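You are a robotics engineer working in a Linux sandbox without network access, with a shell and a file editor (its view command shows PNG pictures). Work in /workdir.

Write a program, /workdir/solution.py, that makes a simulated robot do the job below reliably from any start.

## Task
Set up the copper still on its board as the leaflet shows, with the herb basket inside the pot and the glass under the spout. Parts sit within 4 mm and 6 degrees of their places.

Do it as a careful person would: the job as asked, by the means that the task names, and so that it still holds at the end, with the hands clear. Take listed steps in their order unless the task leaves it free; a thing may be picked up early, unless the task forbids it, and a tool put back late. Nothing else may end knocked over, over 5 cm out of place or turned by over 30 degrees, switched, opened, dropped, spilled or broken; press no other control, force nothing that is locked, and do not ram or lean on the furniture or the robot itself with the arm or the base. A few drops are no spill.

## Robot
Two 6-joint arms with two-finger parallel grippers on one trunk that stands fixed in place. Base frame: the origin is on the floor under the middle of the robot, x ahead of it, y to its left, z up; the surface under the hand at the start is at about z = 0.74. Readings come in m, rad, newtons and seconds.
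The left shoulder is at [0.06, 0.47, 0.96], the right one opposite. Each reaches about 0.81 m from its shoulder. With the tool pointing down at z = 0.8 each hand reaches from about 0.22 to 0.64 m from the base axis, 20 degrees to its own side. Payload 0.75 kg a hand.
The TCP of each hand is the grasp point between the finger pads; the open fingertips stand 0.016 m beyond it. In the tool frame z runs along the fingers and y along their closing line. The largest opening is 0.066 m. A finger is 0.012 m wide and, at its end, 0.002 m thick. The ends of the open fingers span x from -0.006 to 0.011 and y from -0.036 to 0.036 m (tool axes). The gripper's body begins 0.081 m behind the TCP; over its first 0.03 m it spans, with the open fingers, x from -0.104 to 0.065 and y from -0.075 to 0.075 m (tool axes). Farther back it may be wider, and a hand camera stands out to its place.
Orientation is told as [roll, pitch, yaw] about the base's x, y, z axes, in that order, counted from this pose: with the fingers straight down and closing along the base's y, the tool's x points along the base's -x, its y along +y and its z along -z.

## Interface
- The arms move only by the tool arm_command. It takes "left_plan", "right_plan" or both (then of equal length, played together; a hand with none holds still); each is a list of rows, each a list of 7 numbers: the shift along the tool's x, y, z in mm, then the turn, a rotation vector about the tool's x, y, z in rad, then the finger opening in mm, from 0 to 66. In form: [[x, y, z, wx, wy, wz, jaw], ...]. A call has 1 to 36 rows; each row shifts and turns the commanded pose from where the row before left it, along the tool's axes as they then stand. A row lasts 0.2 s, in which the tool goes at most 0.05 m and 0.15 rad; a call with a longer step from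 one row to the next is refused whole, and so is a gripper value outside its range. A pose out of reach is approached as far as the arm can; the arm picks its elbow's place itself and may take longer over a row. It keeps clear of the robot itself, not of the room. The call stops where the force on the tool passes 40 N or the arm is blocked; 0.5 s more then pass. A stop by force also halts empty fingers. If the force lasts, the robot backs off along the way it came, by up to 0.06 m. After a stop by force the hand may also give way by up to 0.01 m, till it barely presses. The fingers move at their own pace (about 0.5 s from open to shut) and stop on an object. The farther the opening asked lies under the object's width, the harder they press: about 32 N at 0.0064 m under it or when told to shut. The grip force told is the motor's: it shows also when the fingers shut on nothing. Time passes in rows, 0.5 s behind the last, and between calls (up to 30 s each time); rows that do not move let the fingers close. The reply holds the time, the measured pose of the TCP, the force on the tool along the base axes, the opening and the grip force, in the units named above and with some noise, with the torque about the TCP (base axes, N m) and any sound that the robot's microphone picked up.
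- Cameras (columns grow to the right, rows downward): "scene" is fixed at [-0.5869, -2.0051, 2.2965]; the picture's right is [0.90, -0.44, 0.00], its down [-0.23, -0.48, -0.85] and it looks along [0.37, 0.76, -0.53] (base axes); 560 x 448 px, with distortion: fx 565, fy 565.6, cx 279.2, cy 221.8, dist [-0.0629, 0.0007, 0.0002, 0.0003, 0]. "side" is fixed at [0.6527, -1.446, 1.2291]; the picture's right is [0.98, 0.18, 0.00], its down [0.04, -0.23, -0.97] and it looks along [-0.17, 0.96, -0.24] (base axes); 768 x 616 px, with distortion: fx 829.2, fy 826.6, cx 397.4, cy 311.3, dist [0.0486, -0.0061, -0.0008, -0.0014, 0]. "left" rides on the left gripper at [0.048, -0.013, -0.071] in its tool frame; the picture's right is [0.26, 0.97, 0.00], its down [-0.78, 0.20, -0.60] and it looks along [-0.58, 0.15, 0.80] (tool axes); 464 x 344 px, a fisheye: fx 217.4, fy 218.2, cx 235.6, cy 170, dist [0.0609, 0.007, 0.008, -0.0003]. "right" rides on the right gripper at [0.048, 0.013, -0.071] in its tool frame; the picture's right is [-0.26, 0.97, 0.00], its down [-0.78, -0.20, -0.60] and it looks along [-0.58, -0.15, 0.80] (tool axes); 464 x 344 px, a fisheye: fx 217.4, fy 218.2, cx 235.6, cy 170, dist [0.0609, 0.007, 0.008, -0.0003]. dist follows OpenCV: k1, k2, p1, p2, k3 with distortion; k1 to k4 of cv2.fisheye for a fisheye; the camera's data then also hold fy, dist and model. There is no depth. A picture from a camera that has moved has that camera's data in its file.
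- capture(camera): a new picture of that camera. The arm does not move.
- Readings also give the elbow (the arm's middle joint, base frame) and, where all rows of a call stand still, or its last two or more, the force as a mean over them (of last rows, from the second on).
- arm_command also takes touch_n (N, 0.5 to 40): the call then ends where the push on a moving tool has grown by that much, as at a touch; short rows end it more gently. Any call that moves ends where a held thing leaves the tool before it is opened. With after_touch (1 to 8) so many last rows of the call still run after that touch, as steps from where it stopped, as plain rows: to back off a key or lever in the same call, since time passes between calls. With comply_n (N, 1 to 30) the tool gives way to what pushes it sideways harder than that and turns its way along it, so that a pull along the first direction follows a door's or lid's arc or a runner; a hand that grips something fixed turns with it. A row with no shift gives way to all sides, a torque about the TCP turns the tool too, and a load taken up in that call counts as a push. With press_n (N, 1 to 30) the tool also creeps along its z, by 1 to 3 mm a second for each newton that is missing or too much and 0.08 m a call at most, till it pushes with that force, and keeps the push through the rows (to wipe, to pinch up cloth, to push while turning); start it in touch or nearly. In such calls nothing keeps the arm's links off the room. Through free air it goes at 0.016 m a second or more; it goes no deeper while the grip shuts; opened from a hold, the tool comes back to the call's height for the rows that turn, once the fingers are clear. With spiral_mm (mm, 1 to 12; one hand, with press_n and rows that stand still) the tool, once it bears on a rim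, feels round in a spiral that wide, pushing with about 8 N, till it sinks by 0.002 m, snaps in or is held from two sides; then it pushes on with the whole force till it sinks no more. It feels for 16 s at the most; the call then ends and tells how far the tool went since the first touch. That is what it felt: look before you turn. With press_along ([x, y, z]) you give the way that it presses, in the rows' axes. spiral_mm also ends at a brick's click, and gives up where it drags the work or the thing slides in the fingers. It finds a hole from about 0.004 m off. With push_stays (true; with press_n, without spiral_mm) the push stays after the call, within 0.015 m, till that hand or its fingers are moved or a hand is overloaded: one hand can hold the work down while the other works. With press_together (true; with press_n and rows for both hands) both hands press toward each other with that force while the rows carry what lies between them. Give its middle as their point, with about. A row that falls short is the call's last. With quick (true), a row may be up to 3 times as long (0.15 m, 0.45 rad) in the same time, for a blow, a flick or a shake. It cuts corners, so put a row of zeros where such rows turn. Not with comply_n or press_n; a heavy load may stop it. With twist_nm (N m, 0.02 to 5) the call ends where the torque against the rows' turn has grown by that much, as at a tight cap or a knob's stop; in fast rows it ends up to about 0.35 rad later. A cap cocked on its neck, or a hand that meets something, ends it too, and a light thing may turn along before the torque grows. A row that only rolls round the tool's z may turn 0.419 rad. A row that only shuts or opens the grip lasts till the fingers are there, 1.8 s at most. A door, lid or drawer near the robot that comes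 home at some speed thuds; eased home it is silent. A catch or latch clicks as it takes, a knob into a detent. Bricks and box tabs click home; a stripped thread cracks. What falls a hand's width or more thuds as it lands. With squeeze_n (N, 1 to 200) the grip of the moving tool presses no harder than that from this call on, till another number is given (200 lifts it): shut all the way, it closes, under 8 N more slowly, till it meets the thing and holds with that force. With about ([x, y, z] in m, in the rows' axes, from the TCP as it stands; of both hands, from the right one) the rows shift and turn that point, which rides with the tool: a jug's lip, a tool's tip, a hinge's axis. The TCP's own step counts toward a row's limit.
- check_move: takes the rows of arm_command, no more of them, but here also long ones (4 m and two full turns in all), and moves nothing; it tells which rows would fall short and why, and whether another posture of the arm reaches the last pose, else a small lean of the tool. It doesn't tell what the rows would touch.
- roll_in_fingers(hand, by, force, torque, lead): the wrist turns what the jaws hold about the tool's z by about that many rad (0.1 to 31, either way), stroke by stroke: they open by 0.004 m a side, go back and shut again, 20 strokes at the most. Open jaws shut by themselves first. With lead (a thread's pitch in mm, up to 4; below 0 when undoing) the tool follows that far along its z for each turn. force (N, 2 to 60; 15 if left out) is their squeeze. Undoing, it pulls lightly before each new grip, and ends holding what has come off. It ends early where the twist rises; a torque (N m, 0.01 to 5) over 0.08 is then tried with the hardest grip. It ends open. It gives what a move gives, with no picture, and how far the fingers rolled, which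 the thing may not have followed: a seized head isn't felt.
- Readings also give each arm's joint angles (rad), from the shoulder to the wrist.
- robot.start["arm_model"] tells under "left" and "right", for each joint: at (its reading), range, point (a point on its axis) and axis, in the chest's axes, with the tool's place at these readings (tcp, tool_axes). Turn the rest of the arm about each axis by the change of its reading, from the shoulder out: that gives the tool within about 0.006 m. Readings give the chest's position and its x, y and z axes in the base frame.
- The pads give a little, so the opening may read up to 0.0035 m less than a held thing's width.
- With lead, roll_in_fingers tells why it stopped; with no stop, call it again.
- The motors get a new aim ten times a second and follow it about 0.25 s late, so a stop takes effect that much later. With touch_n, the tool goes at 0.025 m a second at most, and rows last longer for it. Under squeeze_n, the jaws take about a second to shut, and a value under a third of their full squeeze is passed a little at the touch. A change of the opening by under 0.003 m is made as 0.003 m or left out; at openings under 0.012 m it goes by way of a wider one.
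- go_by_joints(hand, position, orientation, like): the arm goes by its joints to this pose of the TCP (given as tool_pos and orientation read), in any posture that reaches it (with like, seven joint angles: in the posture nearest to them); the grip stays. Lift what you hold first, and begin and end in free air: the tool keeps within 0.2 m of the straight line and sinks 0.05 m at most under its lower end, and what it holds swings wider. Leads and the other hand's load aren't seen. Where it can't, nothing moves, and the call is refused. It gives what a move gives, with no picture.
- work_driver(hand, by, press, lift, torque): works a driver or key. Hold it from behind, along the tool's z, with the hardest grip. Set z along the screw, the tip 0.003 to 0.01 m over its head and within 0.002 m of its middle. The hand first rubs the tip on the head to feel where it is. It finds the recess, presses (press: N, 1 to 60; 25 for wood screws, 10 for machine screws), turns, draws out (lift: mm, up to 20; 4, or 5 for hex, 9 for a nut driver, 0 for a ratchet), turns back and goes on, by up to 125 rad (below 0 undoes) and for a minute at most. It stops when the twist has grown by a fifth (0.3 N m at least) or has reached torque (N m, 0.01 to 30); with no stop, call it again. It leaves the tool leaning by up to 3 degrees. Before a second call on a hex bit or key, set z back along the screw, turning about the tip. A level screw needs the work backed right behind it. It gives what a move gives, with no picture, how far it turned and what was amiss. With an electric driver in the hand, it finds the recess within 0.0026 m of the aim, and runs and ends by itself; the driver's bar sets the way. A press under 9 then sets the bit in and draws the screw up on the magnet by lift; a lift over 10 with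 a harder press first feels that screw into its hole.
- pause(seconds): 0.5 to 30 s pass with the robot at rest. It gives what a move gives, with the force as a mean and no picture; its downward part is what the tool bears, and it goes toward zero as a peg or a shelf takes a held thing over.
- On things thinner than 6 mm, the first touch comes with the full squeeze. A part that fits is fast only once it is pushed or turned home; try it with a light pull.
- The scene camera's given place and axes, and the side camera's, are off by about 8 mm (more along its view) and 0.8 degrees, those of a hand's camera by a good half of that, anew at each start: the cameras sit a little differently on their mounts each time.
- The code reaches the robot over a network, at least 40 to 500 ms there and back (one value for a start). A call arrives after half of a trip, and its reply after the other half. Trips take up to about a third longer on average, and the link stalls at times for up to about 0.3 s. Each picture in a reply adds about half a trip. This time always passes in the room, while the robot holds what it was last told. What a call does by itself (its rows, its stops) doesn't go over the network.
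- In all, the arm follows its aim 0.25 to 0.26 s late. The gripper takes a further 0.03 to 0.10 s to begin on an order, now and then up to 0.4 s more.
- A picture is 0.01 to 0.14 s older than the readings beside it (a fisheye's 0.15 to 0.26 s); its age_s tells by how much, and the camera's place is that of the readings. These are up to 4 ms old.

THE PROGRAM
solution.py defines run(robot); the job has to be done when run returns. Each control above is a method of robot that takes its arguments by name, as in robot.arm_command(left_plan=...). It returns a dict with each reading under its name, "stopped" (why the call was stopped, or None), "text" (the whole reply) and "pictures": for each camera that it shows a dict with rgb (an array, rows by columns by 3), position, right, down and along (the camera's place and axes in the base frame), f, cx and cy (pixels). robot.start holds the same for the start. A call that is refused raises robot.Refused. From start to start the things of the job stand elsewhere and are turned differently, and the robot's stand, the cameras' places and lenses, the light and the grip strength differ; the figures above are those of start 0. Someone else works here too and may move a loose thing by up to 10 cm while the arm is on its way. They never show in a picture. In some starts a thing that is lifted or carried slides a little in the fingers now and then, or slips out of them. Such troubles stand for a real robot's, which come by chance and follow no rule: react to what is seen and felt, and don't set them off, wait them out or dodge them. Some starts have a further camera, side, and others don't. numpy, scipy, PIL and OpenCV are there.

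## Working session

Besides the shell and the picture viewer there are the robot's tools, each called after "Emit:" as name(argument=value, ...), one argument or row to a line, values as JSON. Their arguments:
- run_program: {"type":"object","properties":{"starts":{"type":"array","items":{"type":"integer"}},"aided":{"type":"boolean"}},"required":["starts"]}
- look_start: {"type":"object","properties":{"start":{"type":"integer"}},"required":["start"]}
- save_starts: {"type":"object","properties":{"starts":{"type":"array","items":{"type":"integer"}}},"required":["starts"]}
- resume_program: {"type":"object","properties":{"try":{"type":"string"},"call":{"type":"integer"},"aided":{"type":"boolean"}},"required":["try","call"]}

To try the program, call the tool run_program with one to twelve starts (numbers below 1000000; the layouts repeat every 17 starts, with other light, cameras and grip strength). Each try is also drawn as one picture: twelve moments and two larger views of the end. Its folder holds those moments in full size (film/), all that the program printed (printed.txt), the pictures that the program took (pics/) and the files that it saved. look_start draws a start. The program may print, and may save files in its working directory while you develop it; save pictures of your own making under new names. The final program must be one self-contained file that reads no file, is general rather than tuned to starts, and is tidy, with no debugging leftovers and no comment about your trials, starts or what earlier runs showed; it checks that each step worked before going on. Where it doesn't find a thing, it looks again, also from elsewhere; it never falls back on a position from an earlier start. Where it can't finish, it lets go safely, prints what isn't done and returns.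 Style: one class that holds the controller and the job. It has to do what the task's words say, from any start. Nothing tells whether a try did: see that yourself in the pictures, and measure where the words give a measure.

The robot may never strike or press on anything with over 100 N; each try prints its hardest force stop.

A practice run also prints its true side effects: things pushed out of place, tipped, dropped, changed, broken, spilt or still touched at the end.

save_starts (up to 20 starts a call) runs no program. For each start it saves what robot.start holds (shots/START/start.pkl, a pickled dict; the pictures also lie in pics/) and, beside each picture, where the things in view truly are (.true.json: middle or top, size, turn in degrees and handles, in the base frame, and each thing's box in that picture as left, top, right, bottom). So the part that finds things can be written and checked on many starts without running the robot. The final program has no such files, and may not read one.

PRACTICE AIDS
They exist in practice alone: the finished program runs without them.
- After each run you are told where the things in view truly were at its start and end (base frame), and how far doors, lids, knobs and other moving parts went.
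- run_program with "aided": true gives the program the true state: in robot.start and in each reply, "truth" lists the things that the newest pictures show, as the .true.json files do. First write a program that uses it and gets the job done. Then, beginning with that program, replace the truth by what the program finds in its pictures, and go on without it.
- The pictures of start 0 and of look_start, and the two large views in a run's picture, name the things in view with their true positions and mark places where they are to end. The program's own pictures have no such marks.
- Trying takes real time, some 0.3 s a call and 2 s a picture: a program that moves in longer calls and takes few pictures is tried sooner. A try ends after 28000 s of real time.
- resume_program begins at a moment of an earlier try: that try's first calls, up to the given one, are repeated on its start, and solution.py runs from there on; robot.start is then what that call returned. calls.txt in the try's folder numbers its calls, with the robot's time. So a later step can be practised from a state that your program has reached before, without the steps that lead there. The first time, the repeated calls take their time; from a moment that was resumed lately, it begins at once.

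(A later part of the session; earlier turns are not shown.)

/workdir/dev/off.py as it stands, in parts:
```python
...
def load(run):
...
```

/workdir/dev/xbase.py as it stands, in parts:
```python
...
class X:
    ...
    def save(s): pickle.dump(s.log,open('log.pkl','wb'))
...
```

View /workdir/runs/052_start233/film.png

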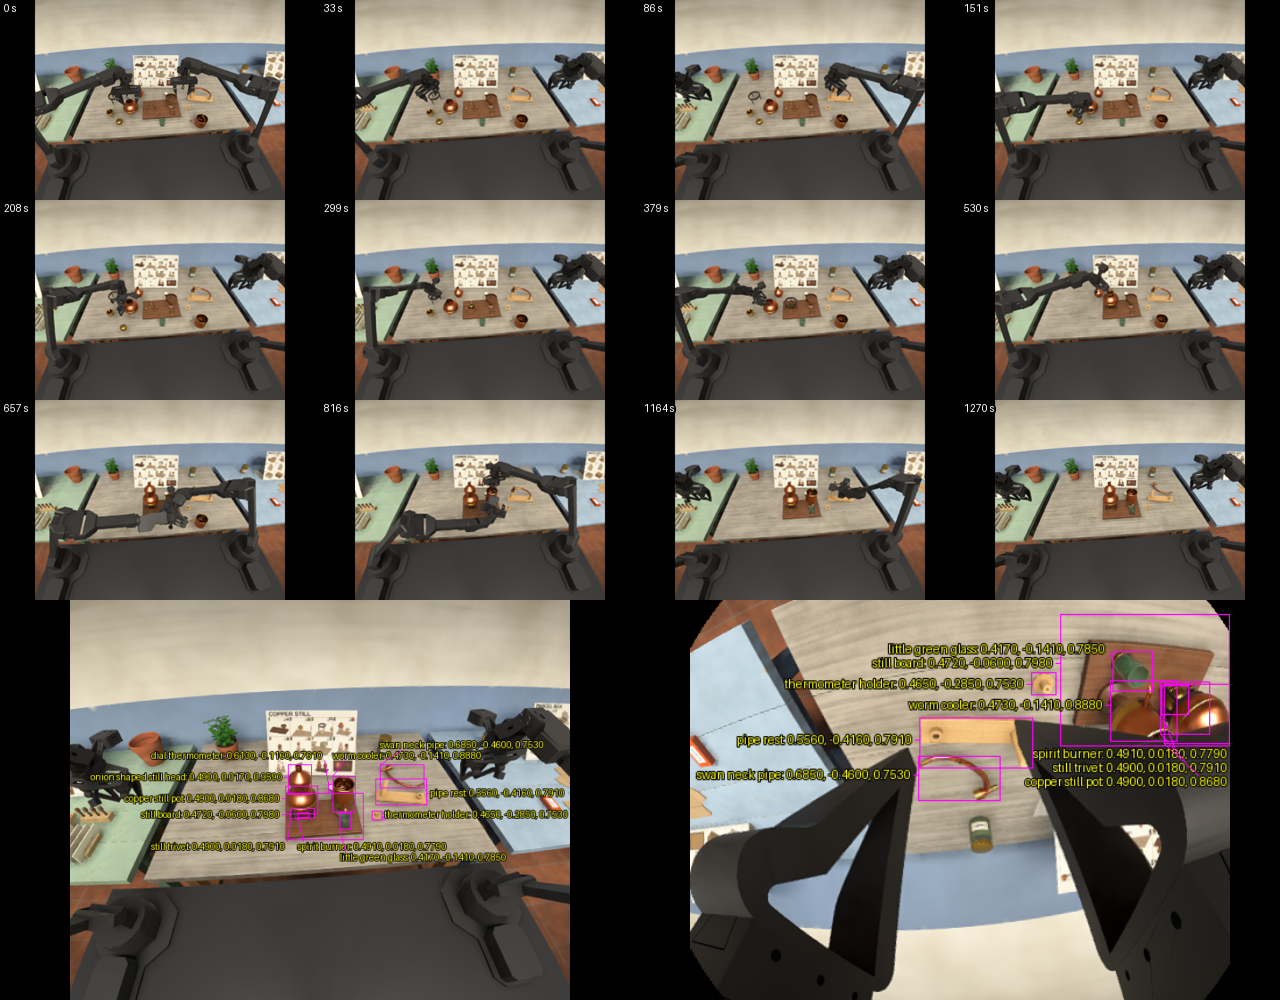

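```bash
cd /workdir; ls shots | head -30; python - <<'E'
import json,glob
for f in glob.glob('shots/12/pics/*scene*.true.json'):
    d=json.load(open(f))
    for t in (d if isinstance(d,list) else d.get('things',d)):
        print(t)
E
tail -n 110 runs/052_start233/calls.txt | cut -c1-200; ls runs/052_start233/pics | tail -30
```

```text
0
1
10
11
12
13
14
15
16
2
3
4
5
6
7
8
9
{'name': 'still board', 'centre': [0.472, -0.06, 0.798], 'size': [0.3, 0.18, 0.116], 'yaw': -90.0, 'tilt': 0, 'foot_top_z': [0.74, 0.856], 'box': [239, 194, 339, 259]}
{'name': 'spirit burner', 'centre': [0.372, 0.265, 0.761], 'size': [0.048, 0.048, 0.042], 'yaw': 126.0, 'tilt': 0, 'foot_top_z': [0.74, 0.782], 'box': [171, 254, 189, 272]}
{'name': 'still trivet', 'centre': [0.609, 0.335, 0.773], 'size': [0.1, 0.1, 0.066], 'yaw': -169.0, 'tilt': 0, 'foot_top_z': [0.74, 0.806], 'box': [154, 184, 186, 217]}
{'name': 'copper still pot', 'centre': [0.489, 0.183, 0.792], 'size': [0.12, 0.12, 0.104], 'yaw': -81.0, 'tilt': 0, 'foot_top_z': [0.74, 0.844], 'box': [190, 204, 230, 245]}
{'name': 'herb basket', 'centre': [0.451, 0.345, 0.772], 'size': [0.054, 0.054, 0.064], 'yaw': -101.0, 'tilt': 0, 'foot_top_z': [0.74, 0.804], 'box': [147, 230, 167, 250]}
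{'name': 'onion shaped still head', 'centre': [0.65, 0.129, 0.791], 'size': [0.082, 0.078, 0.102], 'yaw': -51.0, 'tilt': 0, 'foot_top_z': [0.74, 0.842], 'box': [219, 173, 243, 204]}
{'name': 'little green glass', 'centre': [0.329, -0.056, 0.767], 'size': [0.043, 0.043, 0.055], 'yaw': -9.0, 'tilt': 0, 'foot_top_z': [0.74, 0.795], 'box': [282, 257, 297, 279]}
{'name': 'worm cooler', 'centre': [0.317, -0.319, 0.788], 'size': [0.08, 0.116, 0.097], 'yaw': 157.0, 'tilt': 0, 'foot_top_z': [0.74, 0.837], 'box': [360, 249, 408, 287]}
{'name': 'swan neck pipe', 'centre': [0.556, -0.41, 0.82], 'size': [0.181, 0.03, 0.136], 'yaw': -100.0, 'tilt': 0, 'foot_top_z': [0.752, 0.888], 'box': [367, 176, 418, 211]}
{'name': 'dial thermometer', 'centre': [0.613, -0.115, 0.761], 'size': [0.034, 0.034, 0.042], 'yaw': 2.0, 'tilt': 0, 'foot_top_z': [0.74, 0.782], 'box': [297, 191, 307, 203]}
{'name': 'pipe rest', 'centre': [0.555, -0.414, 0.791], 'size': [0.22, 0.06, 0.102], 'yaw': -100.0, 'tilt': 0, 'foot_top_z': [0.74, 0.842], 'box': [357, 194, 423, 222]}
334 798.0 s capture
335 800.2 s arm_command
336 802.1 s arm_command
337 803.8 s arm_command
338 805.4 s arm_command
339 805.8 s capture
340 806.8 s capture
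341 809.0 s arm_command
342 810.6 s arm_command
343 812.3 s arm_command
344 812.8 s capture
345 813.8 s capture
346 816.1 s arm_command
347 817.9 s arm_command
348 819.6 s arm_command
349 821.2 s arm_command
350 821.7 s capture
351 822.6 s capture
352 824.9 s arm_command
353 825.3 s capture
354 826.3 s capture
355 828.8 s arm_command
356 829.2 s capture
357 830.2 s capture
358 832.6 s arm_command
359 833.0 s capture
360 834.0 s capture
361 836.3 s arm_command
362 836.7 s capture
363 837.7 s capture
364 840.0 s arm_command
365 840.4 s capture
366 843.3 s arm_command
367 843.7 s capture
368 844.5 s capture
369 862.0 s arm_command
370 863.2 s arm_command
371 869.1 s arm_command
372 869.5 s capture
373 871.9 s arm_command
374 872.3 s capture
375 874.7 s arm_command
376 875.1 s capture
377 877.4 s arm_command
378 877.8 s capture
379 879.7 s arm_command
380 881.4 s arm_command
381 883.1 s arm_command
382 884.8 s arm_command
383 887.2 s arm_command
384 887.6 s capture
385 893.7 s arm_command
386 895.2 s arm_command
387 899.8 s arm_command
388 901.3 s arm_command
389 914.7 s arm_command
390 916.2 s arm_command
391 929.7 s arm_command
392 931.2 s arm_command
393 944.1 s arm_command
394 945.7 s arm_command
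395 960.0 s arm_command
396 961.5 s arm_command
397 976.9 s arm_command
398 978.4 s arm_command
399 990.4 s arm_command
400 991.9 s arm_command
401 1003.2 s arm_command
402 1004.8 s arm_command
403 1018.8 s arm_command
404 1020.2 s arm_command
405 1032.4 s arm_command
406 1033.9 s arm_command
407 1048.9 s arm_command
408 1050.4 s arm_command
409 1064.4 s arm_command
410 1065.9 s arm_command
411 1078.6 s arm_command
412 1080.1 s arm_command
413 1093.0 s arm_command
414 1094.5 s arm_command
415 1106.4 s arm_command
416 1107.8 s arm_command
417 1122.1 s arm_command
418 1123.6 s arm_command
419 1134.4 s arm_command
420 1135.9 s arm_command
421 1148.1 s arm_command
422 1149.6 s arm_command
423 1164.2 s arm_command
424 1165.7 s arm_command
425 1176.8 s arm_command
426 1178.3 s arm_command
427 1192.8 s arm_command
428 1194.3 s arm_command
429 1208.9 s arm_command
430 1210.4 s arm_command
431 1225.0 s arm_command
432 1226.5 s arm_command
433 1238.4 s arm_command
434 1239.9 s arm_command
435 1252.0 s arm_command
436 1253.5 s arm_command
437 1255.3 s arm_command
438 1257.0 s arm_command
439 1257.4 s capture
440 1260.3 s arm_command
441 1261.8 s arm_command
442 1263.5 s arm_command
443 1269.9 s arm_command
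398_right.json
398_right.png
399_left.json
399_left.png
401_right.json
401_right.png
402_left.json
402_left.png
404_right.json
404_right.png
405_left.json
405_left.png
407_right.json
407_right.png
409_right.json
409_right.png
410_left.json
410_left.png
415_right.json
415_right.png
417_right.json
417_right.png
419_right.json
419_right.png
421_right.json
421_right.png
427_right.json
427_right.png
488_right.json
488_right.png
```

```bash
cd /workdir; cat dev/mc1.py | head -90; cat runs/052_start233/pics/427_right.json; cat runs/052_start233/pics/421_right.json; python - <<'E'
from PIL import Image
ims=[Image.open(f'runs/052_start233/pics/{n}_right.png') for n in (417,419,421,427)]
W,H=ims[0].size
o=Image.new('RGB',(2*W,2*H))
for i,m in enumerate(ims): o.paste(m,((i%2)*W,(i//2)*H))
o.save('dev/a.png')
E
```

```text
from q2 import *
import sys
def setup(s,name,shift):
    B=state('038_start217','burner'); L=layout(s); B.forget(); B.anchor={}; B.held_by={}; B.shunned={h:[] for h in HANDS}
    for h in HANDS: B.joints[h]=joints_for(h,PARK[h])
    for n in SHAPES:
        if n in L: B.believe(n,L[n],spread(1,1))
    moved=[name]+{'holder':['thermometer'],'rest':['pipe']}.get(name,[])
    order=list(PARTS); act={'holder':'thermometer','rest':'pipe','board':'burner'}.get(name,name)
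    for n in order[:order.index(act)]: B.believe(n,B.seat(n),spread(1,1))
    for n in moved: B.believe(n,frame(shift)@B.pose(n),spread(1,1))
    c=apply(B.pose(name),SHAPES[name].cloud)
    if cKDTree(B.clouds(moved)[:,:2]).query(c[:,:2])[0].min()<0.008 or c[:,0].min()<TABLE_EDGE+.01: return None,None
    if name!='board' and (np.abs(apply(inverse(B.pose('board')),c)[:,:2])<[.15,.09]).all(1).any(): return None,None
    return B,act
if __name__=='__main__':
    R=np.random.default_rng(int(sys.argv[1])); t0=time.time()
    while time.time()-t0<500:
        s=R.integers(17); name=R.choice(['burner','trivet','pot','basket','head','glass','cooler','holder','rest']); a=R.uniform(0,6.28); d=R.uniform(.05,.1)
        B,act=setup(s,name,[d*np.cos(a),d*np.sin(a),0])
        if B is None: continue
        P=B.pose(act)[:3,3]; dist=min(np.linalg.norm((P-SHOULDER[h])[:2]) for h in HANDS)
        if dist<.66 and R.random()<.7: print('skip',flush=True); continue
        try: r=B.best_grasp(act); r='ok'
        except Failure as e: r='FAIL'
        print(r,s,name,P[:2].round(3),round(dist,3),flush=True)
{"position": [0.4646, -0.4063, 0.9177], "right": [-0.3111, 0.4023, -0.861], "down": [-0.3236, 0.807, 0.494], "along": [0.8936, 0.4322, -0.1209], "f": 217.4, "cx": 235.6, "cy": 170.0, "fy": 218.2, "dist": [0.0609, 0.007, 0.008, -0.0003], "model": "fisheye", "age_s": 0.215}{"position": [0.4632, -0.4057, 0.8813], "right": [-0.3252, 0.3889, -0.862], "down": [-0.3214, 0.8117, 0.4875], "along": [0.8893, 0.4356, -0.139], "f": 217.4, "cx": 235.6, "cy": 170.0, "fy": 218.2, "dist": [0.0609, 0.007, 0.008, -0.0003], "model": "fisheye", "age_s": 0.217}
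```

View /workdir/dev/a.png

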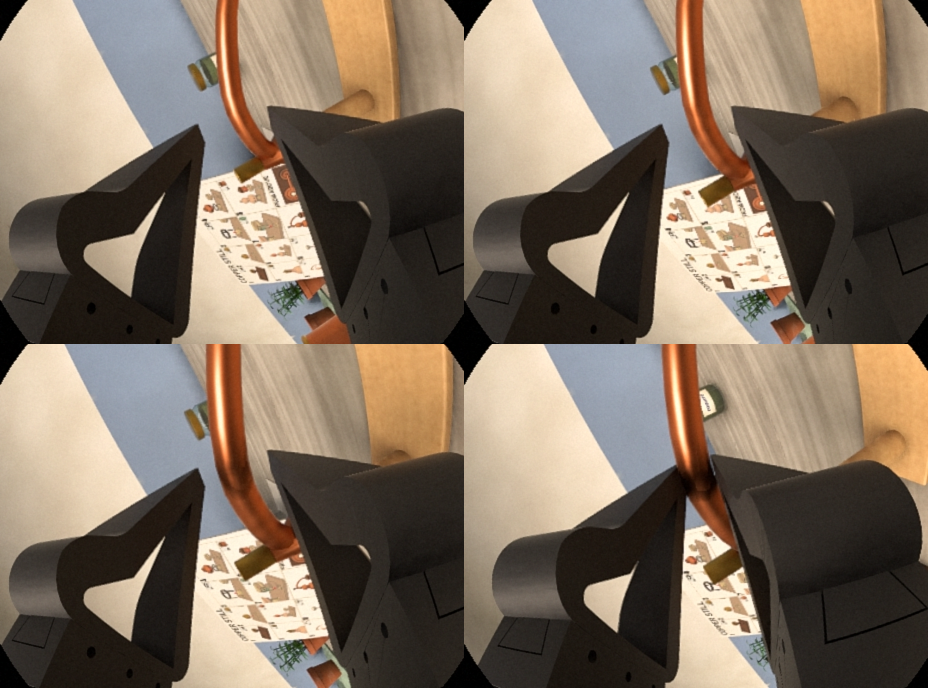

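```bash
cd /workdir; cat src/5_grasps.py; cat src/3_arm.py
```

```text
# ---------------------------------------------------------------- grasps and viewpoints

PAD = np.array([3, 0, 9]) * MM  # where in the tool frame a part is gripped
BACK_OFF = 0.05
HOVER = 0.018
LEAST_RELEASE = 0.005  # the least by which the fingers open to let go
GRAZE = -0.0025  # the shapes are generous, so this much overlap will do as a last resort
STOPOVER_COST = 2.0
TABLE_EDGE = 0.22
AZIMUTHS = np.arange(0, 360, 7.5) * DEG
FINE_TURNS = np.arange(0, 360, 3.75) * DEG
TILTS = np.arange(-15, 91, 7.5) * DEG
RESCUE = 1.5  # the cost of a grasp that is meant for a part that has fallen over


def grasp_at(point, axes):
    return frame(np.array(point) * MM, axes) @ frame(-PAD)


def upright_grasps(height, width, cost=0.0, round_part=True, azimuths=AZIMUTHS, tilts=TILTS):
    """Grasps on an upright cylinder. Those of one kind are the same grasp if the part is turned."""
    return [(grasp_at((0, 0, height), aimed(azimuth, tilt)), width, (height, tilt, round_part or azimuth), cost)
            for azimuth in azimuths for tilt in tilts]


def rescue_grasps(height, width):
    """Grasps on a cylinder from its side and from its foot."""
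    return upright_grasps(height, width, RESCUE, azimuths=AZIMUTHS[::2], tilts=np.arange(60, 181, 15) * DEG)


def ring_grasps(radius, height, width, tilts=TILTS):
    """Grasps across the wall of a ring that stands on three legs."""
    return [(grasp_at((radius * np.cos(angle), radius * np.sin(angle), height), aimed(angle + side * np.pi / 2, tilt)),
             width, (tilt, side, i % (len(AZIMUTHS) // 3)), min(0.5 * tilt ** 2, RESCUE))
            for i, angle in enumerate(AZIMUTHS) for side in (1, -1) for tilt in tilts]


def rim_grasps(radius, height, width):
    """Grasps on the upper and lower face of a ring, from outside."""
    on_edge = [rotation([0, 0, side * np.pi / 2]) for side in (1, -1)]
    return [(grasp_at((radius * np.cos(angle), radius * np.sin(angle), height),
                      aimed(angle + np.pi + slant * DEG, np.pi / 2) @ roll), width, (slant, k, i % 8, "rim"), RESCUE)
            for i, angle in enumerate(AZIMUTHS[::2]) for slant in (-35, 0, 35) for k, roll in enumerate(on_edge)]


def bar_grasps(point, slope, width, cost):
    """Grasps on a bar that runs along x and rises by `slope` degrees."""
    bar, grasps = np.array([np.cos(slope * DEG), 0, np.sin(slope * DEG)]), []
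    for azimuth in AZIMUTHS[::2]:
        for tilt in TILTS[TILTS > 0]:
            along = aimed(azimuth, tilt)[:, 2]
            for side in (1, -1):
                closing = side * unit(np.cross(along, bar))
                if abs(along @ bar) < 0.93:
                    grasps.append((grasp_at(point, np.c_[np.cross(closing, along), closing, along]), width,
                                   (tilt, azimuth, side, point[0]), cost + 0.4 * (along @ bar) ** 2))
    return grasps


def tippings(radius, angle):
    """A round foot tipped over its edge, in eight directions."""
    edge = frame([radius * MM, 0, 0])
    tipped = edge @ frame(axes=rotation([0, angle * DEG, 0])) @ inverse(edge)
    return [spin(way) @ tipped @ spin(-way) for way in np.arange(8) * np.pi / 4]


def part(name, grasps, mass, centre, support, seat, entry, leads=((0, 0, 0),), play=8, tips=(), release=-1):
    """A part goes `entry` deep into its seat, its `leads` first, and is let go `release` above it.

    Each finger stands `play` off before it shuts. Where there is no room for the hand, the part may be let go in one
    of the poses `tips`, from which it rights itself.
    """
    frames, widths, kinds, costs = zip(*grasps)
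    index = {kind: i for i, kind in enumerate(dict.fromkeys(kinds))}
    widths = np.array(widths) * MM
    return SimpleNamespace(
        name=name, frames=np.array(frames), width=widths, opening=np.minimum(widths + 2 * play * MM, OPEN),
        kind=np.array([index[kind] for kind in kinds]), cost=np.array(costs, float), checked=False, mass=mass,
        centre=np.array(centre) * MM, support=support, seat=np.array(seat) * MM, entry=entry * MM,
        leads=np.array(leads) * MM, tips=[np.eye(4), *tips], release=release * MM)


PARTS = {entry.name: entry for entry in [  # in the order of the leaflet
    part("burner", upright_grasps(20, 47.8) + upright_grasps(24, 47.8, 0.5) + rescue_grasps(10, 47.8),
         0.08, (0, 0, 15), "board", (*POT_AT, 18), 6, play=6),
    part("trivet", ring_grasps(46, 60.5, 8) + ring_grasps(46, 57, 8, np.radians([120, 150, 180]))
         + rim_grasps(46, 60.2, 11.6),
         0.12, (0, 0, 52), "board", (*POT_AT, 18), 8, [(*leg, 0) for leg in LEGS]),
    part("pot", upright_grasps(93, 53) + rescue_grasps(95, 53), 0.25, (0, 0, 42), "trivet", (0, 0, 58), 8),
    part("basket", upright_grasps(57, 14) + rescue_grasps(17, 46.4), 0.03, (0, 0, 25), "pot", (0, 0, 66), 38),
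    part("head", upright_grasps(92, 21) + rescue_grasps(94, 21), 0.12, (0, 0, 42), "pot", (0, 0, 92), 13.5),
    part("glass", upright_grasps(44, 41.2) + upright_grasps(51, 42, 0.3, azimuths=FINE_TURNS) + rescue_grasps(12, 37.6),
         0.04, (0, 0, 24), "board", (*GLASS_AT, 18), 6, play=6, tips=tippings(18, 8) + tippings(18, 13)),
    part("cooler", upright_grasps(90, 17.8, round_part=False),
         0.25, (0, -2, 35), "board", (*COOLER_AT, 100), 16, [(0, 20, 0), (0, -20, 0)]),
    part("pipe", bar_grasps((52, 0, 116.8), -7, 13.2, 0) + bar_grasps((28, 0, 116), 10, 13.9, 0.7)
         + bar_grasps((85, 0, 107.1), -22, 12.3, 0.7) + bar_grasps((125, 0, 84.8), -38, 11.2, 3 * RESCUE)
         + upright_grasps(84, 29.4, 2 * RESCUE, False, np.radians([60, 75, 90, 105, 120, 240, 255, 270, 285, 300]),
                          np.arange(15, 136, 15) * DEG),
         0.07, (55, 0, 92), "head", (0, 0, 12), 17, [(0, 0, 74.5), (PIPE_SPAN, 0, 0)]),
    part("thermometer", upright_grasps(36.5, 34) + rescue_grasps(12, 4.4),
         0.02, (0, 0, 35), "pipe", (0, 0, 116), 20, play=6, release=3.5),  # pressed down, it would lean in its socket
]}
# The board is taken by the cooler's stand: round its column, or across its rim.
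BOARD_GRASPS = [(frame(np.r_[COOLER_AT, 0] * MM) @ grasp, (width + 14) * MM, cost) for grasp, width, _, cost in
                upright_grasps(58, 42.6, tilts=TILTS[-4:]) + ring_grasps(42.4, 111, 2)]
# What has to come off before a part can be moved.
COVERS = {"burner": ["trivet"], "trivet": ["pot"], "pot": ["head", "basket"], "basket": ["head"], "head": ["pipe"],
          "cooler": ["pipe"], "pipe": ["thermometer"]}


def backed(tool, distance=BACK_OFF):
    return tool @ frame(-UP * distance)


def same_turns(name):
    """The turns about its upright that leave a part as it is."""
    return [spin(angle) for angle in (np.arange(0, 6.28, PERIOD[name]) if name in PERIOD else FINE_TURNS)]


def best_of_kind(name, costs):
    """For each grasp, the least cost among those of its kind."""
    kinds = PARTS[name].kind
    least = np.full(kinds.max() + 1, np.inf)
    np.minimum.at(least, kinds, costs)
    return least[kinds]


def graspable(name):
    """A part's grasps, with those ruled out in which the hand would meet the part itself."""
    grasps, cloud = PARTS[name], SHAPES[name].cloud
    if not grasps.checked:
        for i, tool in enumerate(grasps.frames):
            way_in = [hand_room(backed(tool, back), grasps.opening[i], cloud) for back in (0, 0.012, 0.025)]
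            if hand_room(tool, grasps.width[i] + 4 * MM, cloud) < 0 or min(way_in) < 2 * MM:
                grasps.cost[i] = np.inf
        grasps.checked = True
    return grasps


def free_air(points, fence=0.70):
    """The least distance of points from the table, the robot's platform and the leaflet's stand."""
    x, y, z = points.T
    leaflet = np.maximum(0.87 * (fence + 0.55 * (z - TABLE) - x), np.abs(y) - 0.42)
    return min(z.min() - TABLE, np.maximum(x - 0.22, z - 0.91).min(), leaflet.min(), 0.84 - x.max())


def free_spots(name, scene):
    """Points on the table with room for a part."""
    radius = np.abs([SHAPES[name].low[:2], SHAPES[name].high[:2]]).max() * (0.75 if name == "pipe" else 1)
    spots = np.mgrid[0.3:0.67:0.02, -0.44:0.45:0.02, TABLE:1:1].reshape(3, -1).T
    clear = cKDTree(scene[:, :2]).query(spots[:, :2])[0] - radius
    return spots[(clear > 0.015) & (spots[:, 0] - radius > TABLE_EDGE + 0.01)]


def fall_cost(name, pose):
    """What it is worth to keep a part low and away from the table's edge, in case it slips."""
    x, _, z = apply(pose, middle_of(name))
    return 4 * max(z - 0.88, 0) + 7 * max(TABLE_EDGE + 0.22 - x, 0)


def arm_cloud(hand, tool, width, step=3):
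    """Points on the surface of a whole arm."""
    chain = linkage(hand, joints_for(hand, tool))
    links = np.r_[np.linspace(SHOULDER[hand], chain.elbow, 12), np.linspace(chain.elbow, chain.wrist, 16)]
    around = unit(np.delete(np.indices((3, 3, 3)).reshape(3, -1).T - 1.0, 13, 0)) * LINK_RADIUS
    return np.concatenate([(links[:, None] + around).reshape(-1, 3)]
                          + [apply(pose, model.cloud[::step]) for model, pose in hand_pieces(tool, width)])


def room(hand, tool, width, scene, load=None):
    """The least distance of a hand, its forearm and its load (a shape and its pose in the hand) from all else."""
    least = min(hand_room(tool, width, scene), free_air(apply(tool, finger_corners(width)), 0.8),
                free_air(apply(tool, PALM_CORNERS)))
    high = scene[scene[:, 2] > 0.9]
    if len(high):
        chain = linkage(hand, joints_for(hand, tool))
        along = chain.wrist - chain.elbow
        nearest = chain.elbow + np.outer(np.clip((high - chain.elbow) @ along / FOREARM ** 2, 0, 1.05), along)
        least = min(least, np.linalg.norm(high - nearest, axis=1).min() - LINK_RADIUS)
    if load:
        model, pose = load[0], tool @ load[1]
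        local = apply(inverse(pose), scene)
        local = local[((local > model.low - 0.03) & (local < model.high + 0.03)).all(1)]
        least = min(least, distance_to(model, local).min(initial=0.03), free_air(apply(pose, model.cloud[::4]), 0.8))
    return least


def viewpoints(mount, target, distances):
    """Tool frames from which the camera has a target over the fingers, and the ways in which it then looks."""
    axes = np.array([aimed(azimuth, tilt) for azimuth in AZIMUTHS[::2] for tilt in TILTS[2::2]])
    rays = [mount[:3, :3] @ unit(np.array([side, up, 1])) for side, up in ((-0.5, -0.62), (0, -0.4), (0.5, -0.62))]
    axes, ways = np.tile(axes, (len(rays), 1, 1)), np.concatenate([axes @ ray for ray in rays])
    tools = np.tile(np.eye(4), (len(distances), len(axes), 1, 1))
    tools[..., :3, :3] = axes
    tools[..., :3, 3] = target - np.multiply.outer(distances, ways) - axes @ mount[:3, 3]
    return tools.reshape(-1, 4, 4), np.tile(ways, (len(distances), 1)), np.repeat(distances, len(axes))


# ---------------------------------------------------------------- the arms

HANDS = ("left", "right")
OTHER = {"left": "right", "right": "left"}
SIDE = {"left": 1, "right": -1}
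SHOULDER = {hand: np.array([0.06, 0.47 * SIDE[hand], 0.96]) for hand in HANDS}
SENSE = {"left": np.array([-1, 1, 1, -1, 1, -1]), "right": np.ones(6)}
UPPER_ARM, FOREARM, WRIST = np.array([0.06, 0, 0.3]), 0.3, 0.2
LINK_RADIUS = 0.052
CROOK = np.arctan2(UPPER_ARM[0], UPPER_ARM[2])
JOINT_LOW = np.array([-3.054, -1.815, 0.035, -3.054, -1.833, -3.054])
JOINT_HIGH = np.array([3.054, 1.222, 3.107, 3.054, 2.199, 3.054])
FINGERS_DOWN = np.diag([-1.0, 1, -1])
OPEN = 0.066


def aimed(azimuth, tilt):
    """Tool axes: fingers down, then tilted toward the azimuth; they close level."""
    return rotation([0, 0, azimuth]) @ rotation([0, -tilt, 0]) @ FINGERS_DOWN


def linkage(hand, joints):
    """The tool frame and, for each joint, its axis and a point on it."""
    q = joints * SENSE[hand]
    waist = rotation([0, 0, q[0]])
    elbow = SHOULDER[hand] + waist @ rotation([0, q[1], 0]) @ UPPER_ARM
    forearm = waist @ rotation([0, q[1] + q[2], 0])
    wrist = elbow + FOREARM * forearm[:, 2]
    rolled = forearm @ rotation([0, 0, q[3]])
    axes = rolled @ rotation([0, q[4], 0]) @ rotation([0, 0, q[5]])
    return SimpleNamespace(
        tool=frame(wrist + WRIST * axes[:, 2], axes), elbow=elbow, wrist=wrist,
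        axes=np.array([UP, waist[:, 1], waist[:, 1], forearm[:, 2], rolled[:, 1], axes[:, 2]]) * SENSE[hand][:, None],
        points=np.array([SHOULDER[hand], SHOULDER[hand], elbow, wrist, wrist, wrist]))


def joints_for(hand, tools):
    """The joint angles for tool frames, elbow up; an unreachable frame gives a straight arm."""
    wrist = tools[..., :3, 3] - WRIST * tools[..., :3, 2] - SHOULDER[hand]
    x, y, z = np.moveaxis(wrist, -1, 0)
    upper = np.linalg.norm(UPPER_ARM)
    bend = np.arccos(np.clip((x * x + y * y + z * z - upper ** 2 - FOREARM ** 2) / (2 * upper * FOREARM), -1, 1))
    waist = np.arctan2(y, x)
    pitch = np.arctan2(np.hypot(x, y), z) - np.arctan2(FOREARM * np.sin(bend), upper + FOREARM * np.cos(bend))
    cw, sw, cp, sp = np.cos(waist), np.sin(waist), np.cos(pitch + bend), np.sin(pitch + bend)
    forearm = np.stack([np.stack(row, -1) for row in
                        [(cw * cp, sw * cp, -sp), (-sw, cw, 0 * cw), (cw * sp, sw * sp, cp)]], -2)
    rest = forearm @ tools[..., :3, :3]
    return SENSE[hand] * np.stack([
        waist, pitch - CROOK, bend + CROOK, np.arctan2(rest[..., 1, 2], rest[..., 0, 2]),
        np.arccos(np.clip(rest[..., 2, 2], -1, 1)), np.arctan2(rest[..., 2, 1], -rest[..., 2, 0])], -1)


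def strain(joints, spare=0.0):
    """How awkward postures are: infinite at the limits, and near a straight elbow or wrist."""
    bend, wrist = joints[..., 2] - CROOK, joints[..., 4]
    room = np.minimum(joints - JOINT_LOW, JOINT_HIGH - joints).min(-1)
    cost = (6 * np.maximum(1.0 - bend, 0) ** 2 + 8 * np.maximum(0.55 - wrist, 0) ** 2 + (room < 0.04)
            + 4 * np.maximum(0.5 - room, 0) ** 2 + np.abs(joints) @ [0, 0, 0, 0.03, 0, 0.02])
    return np.where((bend > 0.36 + spare) & (wrist > 0.2 + spare) & (room > 0.012 + 0.6 * spare), cost, np.inf)


def is_stretched(joints):
    """Whether the elbow is so straight that the joints' friction reads as a large force along the arm."""
    return joints[..., 2] - CROOK < 0.7


def torques_of(chain, centre, mass):
    arms = centre - chain.points
    return 9.8 * mass * (chain.axes[:, 1] * arms[:, 0] - chain.axes[:, 0] * arms[:, 1])


def weight_torques(hand, chain):
    """What the weight of the links asks of each joint, in N m."""
    return (torques_of(chain, (SHOULDER[hand] + chain.elbow) / 2, 0.8) * (np.arange(6) < 2)
            + torques_of(chain, (chain.elbow + chain.wrist) / 2, 0.8) * (np.arange(6) < 3)
            + torques_of(chain, apply(chain.tool, np.array([-0.01, 0, -0.12])), 0.7))


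def shoulder_torques(hand, tools, mass):
    """What the arm and a load at the tool ask of the shoulder, in N m, for many tool frames."""
    joints = joints_for(hand, tools) * SENSE[hand]
    outward = np.stack([np.cos(joints[..., 0]), np.sin(joints[..., 0])], -1)
    elbow = np.linalg.norm(UPPER_ARM) * np.sin(joints[..., 1] + CROOK)
    wrist, palm, load = ((((tools @ [0, 0, -back, 1])[..., :2] - SHOULDER[hand][:2]) * outward).sum(-1)
                         for back in (WRIST, 0.12, 0))
    return 9.8 * (0.8 * elbow + 0.4 * wrist + 0.7 * palm + mass * load)


def servo_lag(weight, load):
    """How far a joint's aim has to lead it: the middle of its band of friction, and half that band's width."""
    middle = -np.array([0, 2, 2, 0, 1, 0]) - [0, 3.4, 3, 0, 0, 0] * weight - [0, 3.8, 4.4, 100, 27, 96] * load
    band = np.array([2.3, 7.5, 6.5, 2.5, 3, 1]) + [0, 1.85, 0, 0, 0, 0] * np.abs(weight + load)
    return middle / 1000, band / 1000


# The finger on the tool's +y side; y counts from the opening at the fingertips.
FINGER_PIECES = [
    [(-2, 0, 16), (8, 0, 16), (-2, 2, 16), (8, 2, 16), (19, 5.5, -38), (19, 25.7, -38),
     (-27, 7, -54), (-27, 14, -54), (-12, 26, -54), (19, 31, -54)],
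    [(x, y, z) for x, z in [(19.5, -38), (24, -45), (26, -52), (24, -58), (0, -58)] for y in (6.5, 31)],
    [(x, y, z) for x in (-28, 20) for y in (7, 34) for z in (-54, -90)],
]
FINGER_EDGES = [  # two ends and the way out of the finger
    [(-1.8, 0, 16), (-26.9, 7, -53), (-1, -1, 0)],
    [(-2, 0, 16), (7.9, 0.1, 16), (0, -1, 1)],
    [(8, 2.1, 16), (18.6, 25.7, -37.9), (1, 1, 0.5)],
    [(9.7, 6.4, -43.6), (4.6, 3.5, -17), (-1, -1, 0)],
]


def finger(side):
    mirror = np.array([1, side, 1])
    model = shape(*[convex(np.array(piece) * mirror) for piece in FINGER_PIECES])
    model.hulls = [np.concatenate([crease[0] for crease in s.creases]) for s in model.solids]
    return model


def finger_edges(width):
    """The straight edges of both fingers, by which a hand's camera finds its own place."""
    creases = [straight_crease(*(np.array([a, b]) * MM + [0, width / 2, 0]) * [1, side, 1],
                               np.array(out) * [1, side, 1], 1.5 * MM)
               for a, b, out in FINGER_EDGES for side in (1, -1)]
    model = shape(solid([], creases, None, np.zeros(3), np.zeros(3)))
    model.solids = ()
    return model


FINGER = {side: finger(side) for side in (1, -1)}
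PALM_PIECES = [  # the rail, the wrist, the camera on its bracket, and the fisheye
    [(x, y, z) for x in (-32, 28) for y in (-75, 75) for z in (-100, -81)],
    [(x, y, z) for x in (-32, 28) for y in (-30, 30) for z in (-215, -100)],
    [(x, y, z) for x, z in [(-30, -112), (-30, -146), (-100, -100), (-112, -128), (-75, -146)] for y in (-23, 23)],
    [(x, y, z) for x, z in [(66, -79), (56, -66), (28, -80), (28, -90), (50, -89)] for y in (-24, 24)],
]
PALM = shape(*map(convex, PALM_PIECES))
PALM_CORNERS = np.concatenate(PALM_PIECES) * MM
FINGER_CORNERS = np.concatenate(FINGER_PIECES) * MM


def hand_pieces(tool, width):
    """The shapes of a hand, each with its frame."""
    return [(PALM, tool)] + [(FINGER[side], tool @ frame([0, side * width / 2, 0])) for side in (1, -1)]


FINGER_DISTANCE = distance_table(FINGER[1], 1.5 * MM)
PALM_DISTANCE = distance_table(PALM, 2 * MM)


def hand_room(tool, width, points):
    """The least distance of points from a hand."""
    local = apply(inverse(tool), points)
    local = local[((local > PALM.low - 0.03) & (local < [0.095, 0.105, 0.045])).all(1)]
    if not len(local):
        return 0.03
    beside = np.c_[local[:, 0], np.abs(local[:, 1]) - width / 2, local[:, 2]]
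    return min(PALM_DISTANCE(local).min(), FINGER_DISTANCE(beside).min())


def finger_corners(width):
    corners = FINGER_CORNERS + [0, width / 2, 0]
    return np.r_[corners, corners * [1, -1, 1]]
```

```bash
cd /workdir/dev; cat q2.py; cat ../src/6a_belief.py
```

```text
from lib import *
from v import load
def state(run,tag):
    B=StillBuilder.__new__(StillBuilder); D,n,T=pickle.load(open(f'/workdir/runs/{run}/st/{tag}.pkl','rb')); B.__dict__.update(D); B.__dict__.setdefault('dead_ends',Counter()); return B
def tl(T): return round(np.degrees(np.arccos(-T[2,2])))
if __name__=='__main__':
  for run,tag,call,n in (('024_start52','c174',169,'trivet'),('024_start49','c365',359,'head')):
    B=state(run,tag); P=load(run,call).d['poses'][n]; B.believe(n,P,spread(1,1)); print(n,P[:3,3],'axis',P[:3,2])
    part=graspable(n); scene=B.clouds([n])
    for h in HANDS:
        r=part.cost+B.reach_costs(h,n,P@part.frames,HOVER); c=B.hold_costs(h,n,(part.frames,part.opening,part.cost),P,HOVER,scene)
        print(h,len(c),'self-free',np.isfinite(part.cost).sum(),'reach',np.isfinite(r).sum(),'room',np.isfinite(c).sum())
        for i in np.argsort(c)[:min(6,np.isfinite(c).sum())]: print('   ',c[i].round(1),'part tilt',tl(part.frames[i]),'world',tl(P@part.frames[i]),apply(P@part.frames[i],PAD))
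        for i in np.argsort(r)[:min(4,np.isfinite(r).sum())]: print('  r',r[i].round(1),'part tilt',tl(part.frames[i]),'world',tl(P@part.frames[i]),apply(P@part.frames[i],PAD),round(room(h,P@part.frames[i],part.opening[i],scene)*1e3,1))
    try: print(B.best_grasp(n))
    except Failure as e: print(e)


# ---------------------------------------------------------------- the job

# Expected errors of an arm: its base, joint zeros, joint sag per N m, joint play, flange,
# a wander that changes with the posture, and the camera's mount.
ARM_ERRORS = block_diag(spread(12, 0.5), np.diag((np.array([1.5, 2.5, 2, 2.5, 3.5, 2.5]) * DEG) ** 2),
                        np.diag((np.array([0.01, 0.4, 0.4, 1.5, 2, 1]) * DEG) ** 2),
                        np.diag((np.array([0.01, 0.01, 0.01, 0.3, 0.3, 0.3]) * DEG) ** 2),
                        spread(1.5, 0.3), spread(0.7, 0.2), spread(5, 0.5))
PICTURE_ERROR = spread(0.15, 0.1)
SEEN = 0.55  # the share of a part's outline that a picture has to bear out
SEEN_BY = {"basket": 0.5}
UNSURE = 0.42  # under this share, a part is not where it is thought to be
SUSPECT = 0.5
MOST_DOUBT = 25 * DEG  # with more doubt about its turn, a part's outline would fit anything
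FRICTION = 22  # newtons that the force reading may show with nothing touched
MOST_LAG = 0.05  # radians by which a joint's aim may be learnt to lead it
EASY_TORQUE = 9.1  # N m that a shoulder lifts without trouble
# How far a part may be tipped on its way: some would spill, and the heavy ones would swing in the fingers.
MOST_TIPPING = {"burner": 0, "basket": 0, "pot": 25 * DEG, "cooler": 25 * DEG}
PARK = {hand: frame([0.3, 0.44 * SIDE[hand], 1.1], aimed(-0.15 * SIDE[hand], 0.3)) for hand in HANDS}
# The left hand's places for a first look round: x, y, z, azimuth and tilt. The first ones face the table's middle.
SURVEY = [(0.47, 0.17, 0.99, -85, 25), (0.39, 0.1, 0.99, -45, 22), (0.36, 0.02, 0.99, -10, 28),
          (0.37, 0.2, 0.97, -15, 3), (0.42, 0.27, 0.97, 55, 15), (0.39, 0.42, 0.97, 10, 5), (0.54, 0.2, 0.97, -5, 25),
          (0.57, 0.43, 0.97, 0, 18), (0.56, 0.38, 0.97, -115, 12), (0.38, 0.4, 0.97, -90, 15)]
SURVEY_SHIFT = np.array([-0.015, 0.035, 0.015])
REACH = 0.75  # how far along the table the fingertips get from their shoulder
SEAT_REACH = 0.735  # how far from a shoulder a part can still be seated
EASY_REACH = 0.69  # how far that goes with any hold
LEAST_BEND = 0.5  # with a straighter elbow, an arm is too unsteady to seat a part
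NEARBY = list(product((-0.075, 0, 0.075), (-0.075, 0, 0.075), [0]))
EVERYWHERE = list(product(np.arange(0.26, 0.8, 0.075), np.arange(-0.675, 0.7, 0.075), [0]))
MOST_STEPS = 24  # for one part


class Failure(Exception):
    """A step cannot go on as planned."""


class Impasse(Exception):
    """The job cannot be finished."""


class Lost(Failure):
    """A part is not where it was thought to be."""

    def __init__(self, name):
        super().__init__(f"the {name} is not where it was")
        self.name = name


class Stopped(Failure):
    """An arm did not go all the way."""

    def __init__(self, hand, why):
        super().__init__(f"the {hand} arm was stopped: {why}")
        self.hand = hand


class StillBuilder:
    """Controls both arms and builds the still."""

    def __init__(self, robot):
        self.robot = robot
        self.reading = robot.start
        self.slot = {hand: 42 * i + np.arange(42) for i, hand in enumerate(HANDS)}
        self.slot.update({name: 84 + 6 * i + np.arange(6) for i, name in enumerate(SHAPES)})
        self.anchor = {}  # poses of the known parts: in the room, or in the tool frame while held
        self.held_by = {}
        self.clarity = {}
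        self.last_seen = {}
        self.unproven = set()  # found by a search, and not borne out by a new picture yet
        self.mirages = {name: [] for name in SHAPES}
        self.suspicion = dict.fromkeys(SHAPES, 0.0)  # grows while pictures do not bear a part out
        self.searches = dict.fromkeys(SHAPES, 0)
        self.unsafe = np.zeros((0, 3))
        self.done = set()
        self.attempt = None  # the hand and the tool frame that the present step is after
        self.shunned = {hand: [] for hand in HANDS}
        self.dead_ends = Counter()  # how often no way was found with a part in the fingers
        self.berth = None  # toward where the board may be slid: a little nearer than it stood at first
        self.seat_reach = SEAT_REACH
        self.pulls = 0
        self.easy_torque = dict.fromkeys(HANDS, EASY_TORQUE)
        self.joints = {hand: self.read_joints(hand) for hand in HANDS}
        self.width = {hand: self.reading[hand + "_grip_width"] for hand in HANDS}
        self.jaw = dict.fromkeys(HANDS, OPEN)
        self.command = {hand: self.read_pose(hand) for hand in HANDS}
        self.lag = {hand: np.zeros((2, 6)) for hand in HANDS}
        self.rated_mount = {hand: inverse(self.read_pose(hand)) @ camera_frame(self.reading["pictures"][hand])
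                            for hand in HANDS}
        self.gain = {hand: max(1.0, 150 / np.percentile(self.reading["pictures"][hand]["rgb"], 70))
                     for hand in HANDS}  # brightens a dark camera's pictures
        self.forget()

    # ------------------------------------------------------------ what is known

    def forget(self):
        self.state = np.zeros(84 + 6 * len(SHAPES))
        self.doubt = block_diag(ARM_ERRORS, ARM_ERRORS, np.zeros((6 * len(SHAPES),) * 2))

    def read_pose(self, hand):
        axes = Rotation.from_euler("xyz", self.reading[hand + "_orientation"]).as_matrix() @ FINGERS_DOWN
        return frame(self.reading[hand + "_tool_pos"], axes)

    def read_joints(self, hand):
        return joints_for(hand, self.read_pose(hand))

    def arm_errors(self, hand):
        return self.state[self.slot[hand]].reshape(7, 6)

    def load_of(self, hand):
        return next((name for name, holder in self.held_by.items() if holder == hand), None)

    def load_torques(self, hand, chain):
        name = self.load_of(hand)
        if name is None:
            return np.zeros(6)
        return torques_of(chain, apply(chain.tool @ self.anchor[name], PARTS[name].centre), PARTS[name].mass)

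    def joint_slack(self, hand, joints):
        """What the arm's weight adds to its joints, and the two terms that it is made of."""
        _, _, sag, play, *_ = self.arm_errors(hand)
        chain = linkage(hand, joints)
        torque = weight_torques(hand, chain) + self.load_torques(hand, chain)
        side = np.tanh(torque / 0.04)
        return sag * torque + play * side, torque, side

    def arm_base(self, hand):
        return frame(SHOULDER[hand]) @ nudge(self.arm_errors(hand)[0]) @ frame(-SHOULDER[hand])

    def tool_slopes(self, hand, joints=None):
        """The true tool frame, and its twist for a change of the state."""
        joints = self.joints[hand] if joints is None else joints
        _, zero, _, _, flange, wander, _ = self.arm_errors(hand)
        slack, torque, side = self.joint_slack(hand, joints + zero)
        chain = linkage(hand, joints + zero + slack)
        axes = chain.tool[:3, :3]
        by_joint = np.c_[np.cross(chain.axes, chain.tool[:3, 3] - chain.points) @ axes, chain.axes @ axes].T
        slopes = np.zeros((6, len(self.state)))
        slopes[:, self.slot[hand][:36]] = np.c_[carried(frame(-SHOULDER[hand]) @ chain.tool), by_joint,
                                                by_joint * torque, by_joint * side, np.eye(6), np.eye(6)]
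        return self.arm_base(hand) @ chain.tool @ nudge(flange + wander), slopes

    def tool(self, hand, joints=None):
        return self.tool_slopes(hand, joints)[0]

    def mount(self, hand):
        return self.rated_mount[hand] @ nudge(self.arm_errors(hand)[6])

    def camera_slopes(self, hand):
        tool, slopes = self.tool_slopes(hand)
        slopes = carried(self.mount(hand)) @ slopes
        slopes[:, self.slot[hand][36:]] = np.eye(6)
        return tool @ self.mount(hand), slopes

    def own_pose(self, name):
        return self.anchor[name] @ nudge(self.state[self.slot[name]])

    def part_slopes(self, name):
        pose, slopes = self.own_pose(name), np.zeros((6, len(self.state)))
        if name in self.held_by:
            tool, slopes = self.tool_slopes(self.held_by[name])
            pose, slopes = tool @ pose, carried(pose) @ slopes
        slopes[:, self.slot[name]] = np.eye(6)
        return pose, slopes

    def pose(self, name):
        return self.part_slopes(name)[0]

    def seen_from(self, hand, name):
        """A part's pose in a camera's frame, and its twist for a change of the state."""
        camera, camera_slopes = self.camera_slopes(hand)
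        pose, slopes = self.part_slopes(name)
        pose = inverse(camera) @ pose
        return pose, slopes - carried(pose) @ camera_slopes

    def fingers_from(self, hand):
        pose, slopes = inverse(self.mount(hand)), np.zeros((6, len(self.state)))
        slopes[:, self.slot[hand][36:]] = -carried(pose)
        return pose, slopes

    def believe(self, name, pose, covariance, hand=None):
        """Starts a part's estimate anew, in the room or in a hand."""
        slot = self.slot[name]
        self.anchor[name], self.state[slot], self.suspicion[name] = pose, 0, 0.0
        self.doubt[slot], self.doubt[:, slot] = 0, 0
        self.doubt[np.ix_(slot, slot)] = covariance
        self.held_by.pop(name, None)
        if hand:
            self.held_by[name] = hand

    def loosen(self, name, covariance):
        self.doubt[np.ix_(self.slot[name], self.slot[name])] += covariance

    def moved_to(self, hand, joints):
        """Notes new joint readings; the arm's wander renews with the way it has gone."""
        kept = np.exp(-np.linalg.norm(joints - self.joints[hand]) / 0.6)
        slot = self.slot[hand][30:36]
        self.state[slot] *= kept
        self.doubt[slot] *= kept
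        self.doubt[:, slot] *= kept
        self.doubt[np.ix_(slot, slot)] += (1 - kept ** 2) * ARM_ERRORS[30:36, 30:36]
        self.joints[hand] = joints

    def absorb(self, fit, predict, error=PICTURE_ERROR):
        """Iterated Kalman update with a fit; `predict` gives the fitted pose and its slopes from the state."""
        before = self.state.copy()
        for _ in range(3 if fit.doubt > 5 else 1):
            pose, slopes = predict()
            shared = self.doubt @ slopes.T
            gain = shared @ np.linalg.inv(np.eye(6) + fit.information @ (slopes @ shared + error))
            miss = gap(pose, fit.pose) + slopes @ (self.state - before)
            self.state = before + gain @ (fit.information @ miss + fit.pull)
        self.doubt = self.doubt - gain @ fit.information @ shared.T
        self.doubt = (self.doubt + self.doubt.T) / 2

    def screens(self, hand, without=()):
        """Everything that may hide a part from a hand's camera, in that camera's frame."""
        back = inverse(self.camera_slopes(hand)[0])
        other = OTHER[hand]
        return ([(SHAPES[name], back @ self.pose(name), 0.3 * MM) for name in self.anchor if name not in without]
                + [(model, back @ pose, 2 * MM) for model, pose in hand_pieces(self.tool(other), self.width[other])])

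    def study_fingers(self, hand, view):
        pose, slopes = self.fingers_from(hand)
        fit = fit_shape(view, finger_edges(self.width[hand]), pose, slopes @ self.doubt @ slopes.T + PICTURE_ERROR)
        if fit and fit.support > SEEN:
            self.absorb(fit, lambda: self.fingers_from(hand))

    def study(self, hand, view, names=None):
        """Fits the known parts to a picture, the largest first, and tells for each that is in view how it went."""
        def apparent_size(name):
            middle = apply(self.seen_from(hand, name)[0], middle_of(name))
            return np.linalg.norm(SHAPES[name].high - SHAPES[name].low) / np.linalg.norm(middle)

        sizes = {name: apparent_size(name) for name in self.anchor if names is None or name in names}
        fits = {}
        for name in sorted((name for name in sizes if sizes[name] > 0.16), key=lambda name: -sizes[name]):
            pose, slopes = self.seen_from(hand, name)
            if in_view(view, apply(pose, SHAPES[name].cloud)).mean() < 0.08:
                continue
            error = PICTURE_ERROR + (dial_error(pose) if name == "thermometer" else 0)
            fit = fit_shape(view, SHAPES[name], pose, slopes @ self.doubt @ slopes.T + error,
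                            self.screens(hand, [name]))
            if fit and fit.count >= 20:
                fit.good = fit.support > SEEN_BY.get(name, SEEN) - 0.05 * (fit.doubt < 3) and fit.surprise < 9
                if fit.good:
                    self.absorb(fit, lambda: self.seen_from(hand, name), error)
                fits[name] = fit
        return fits

    def picture(self, hand):
        """Takes a picture; the view keeps the posture in which it was taken."""
        picture = self.robot.capture(camera=hand)["pictures"][hand]
        self.moved_to(hand, joints_for(hand, camera_frame(picture) @ inverse(self.rated_mount[hand])))
        view = make_view(picture, self.gain[hand])
        view.hand, view.joints = hand, dict(self.joints)
        return view

    def look(self, hand, names=None):
        view = self.picture(hand)
        mask_fingers(view, self.mount(hand), self.width[hand])
        view.fits = self.study(hand, view, names)
        view.camera = self.camera_slopes(hand)[0]
        self.unproven -= {name for name, fit in view.fits.items() if fit.good}
        if any(fit.support > 0.7 for fit in view.fits.values()):
            for name, fit in view.fits.items():
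                weight = 2 if name == "board" and fit.count > 100 else min(fit.count / 50, 1)
                self.suspicion[name] = max(self.suspicion[name] + weight * (0.45 - fit.support), 0)
        if "cooler" in self.held_by and "cooler" in view.fits:
            self.follow_spout(view)
        return view

    def suspects(self):
        return [name for name in self.anchor if self.suspicion[name] > SUSPECT and name not in self.held_by]
```

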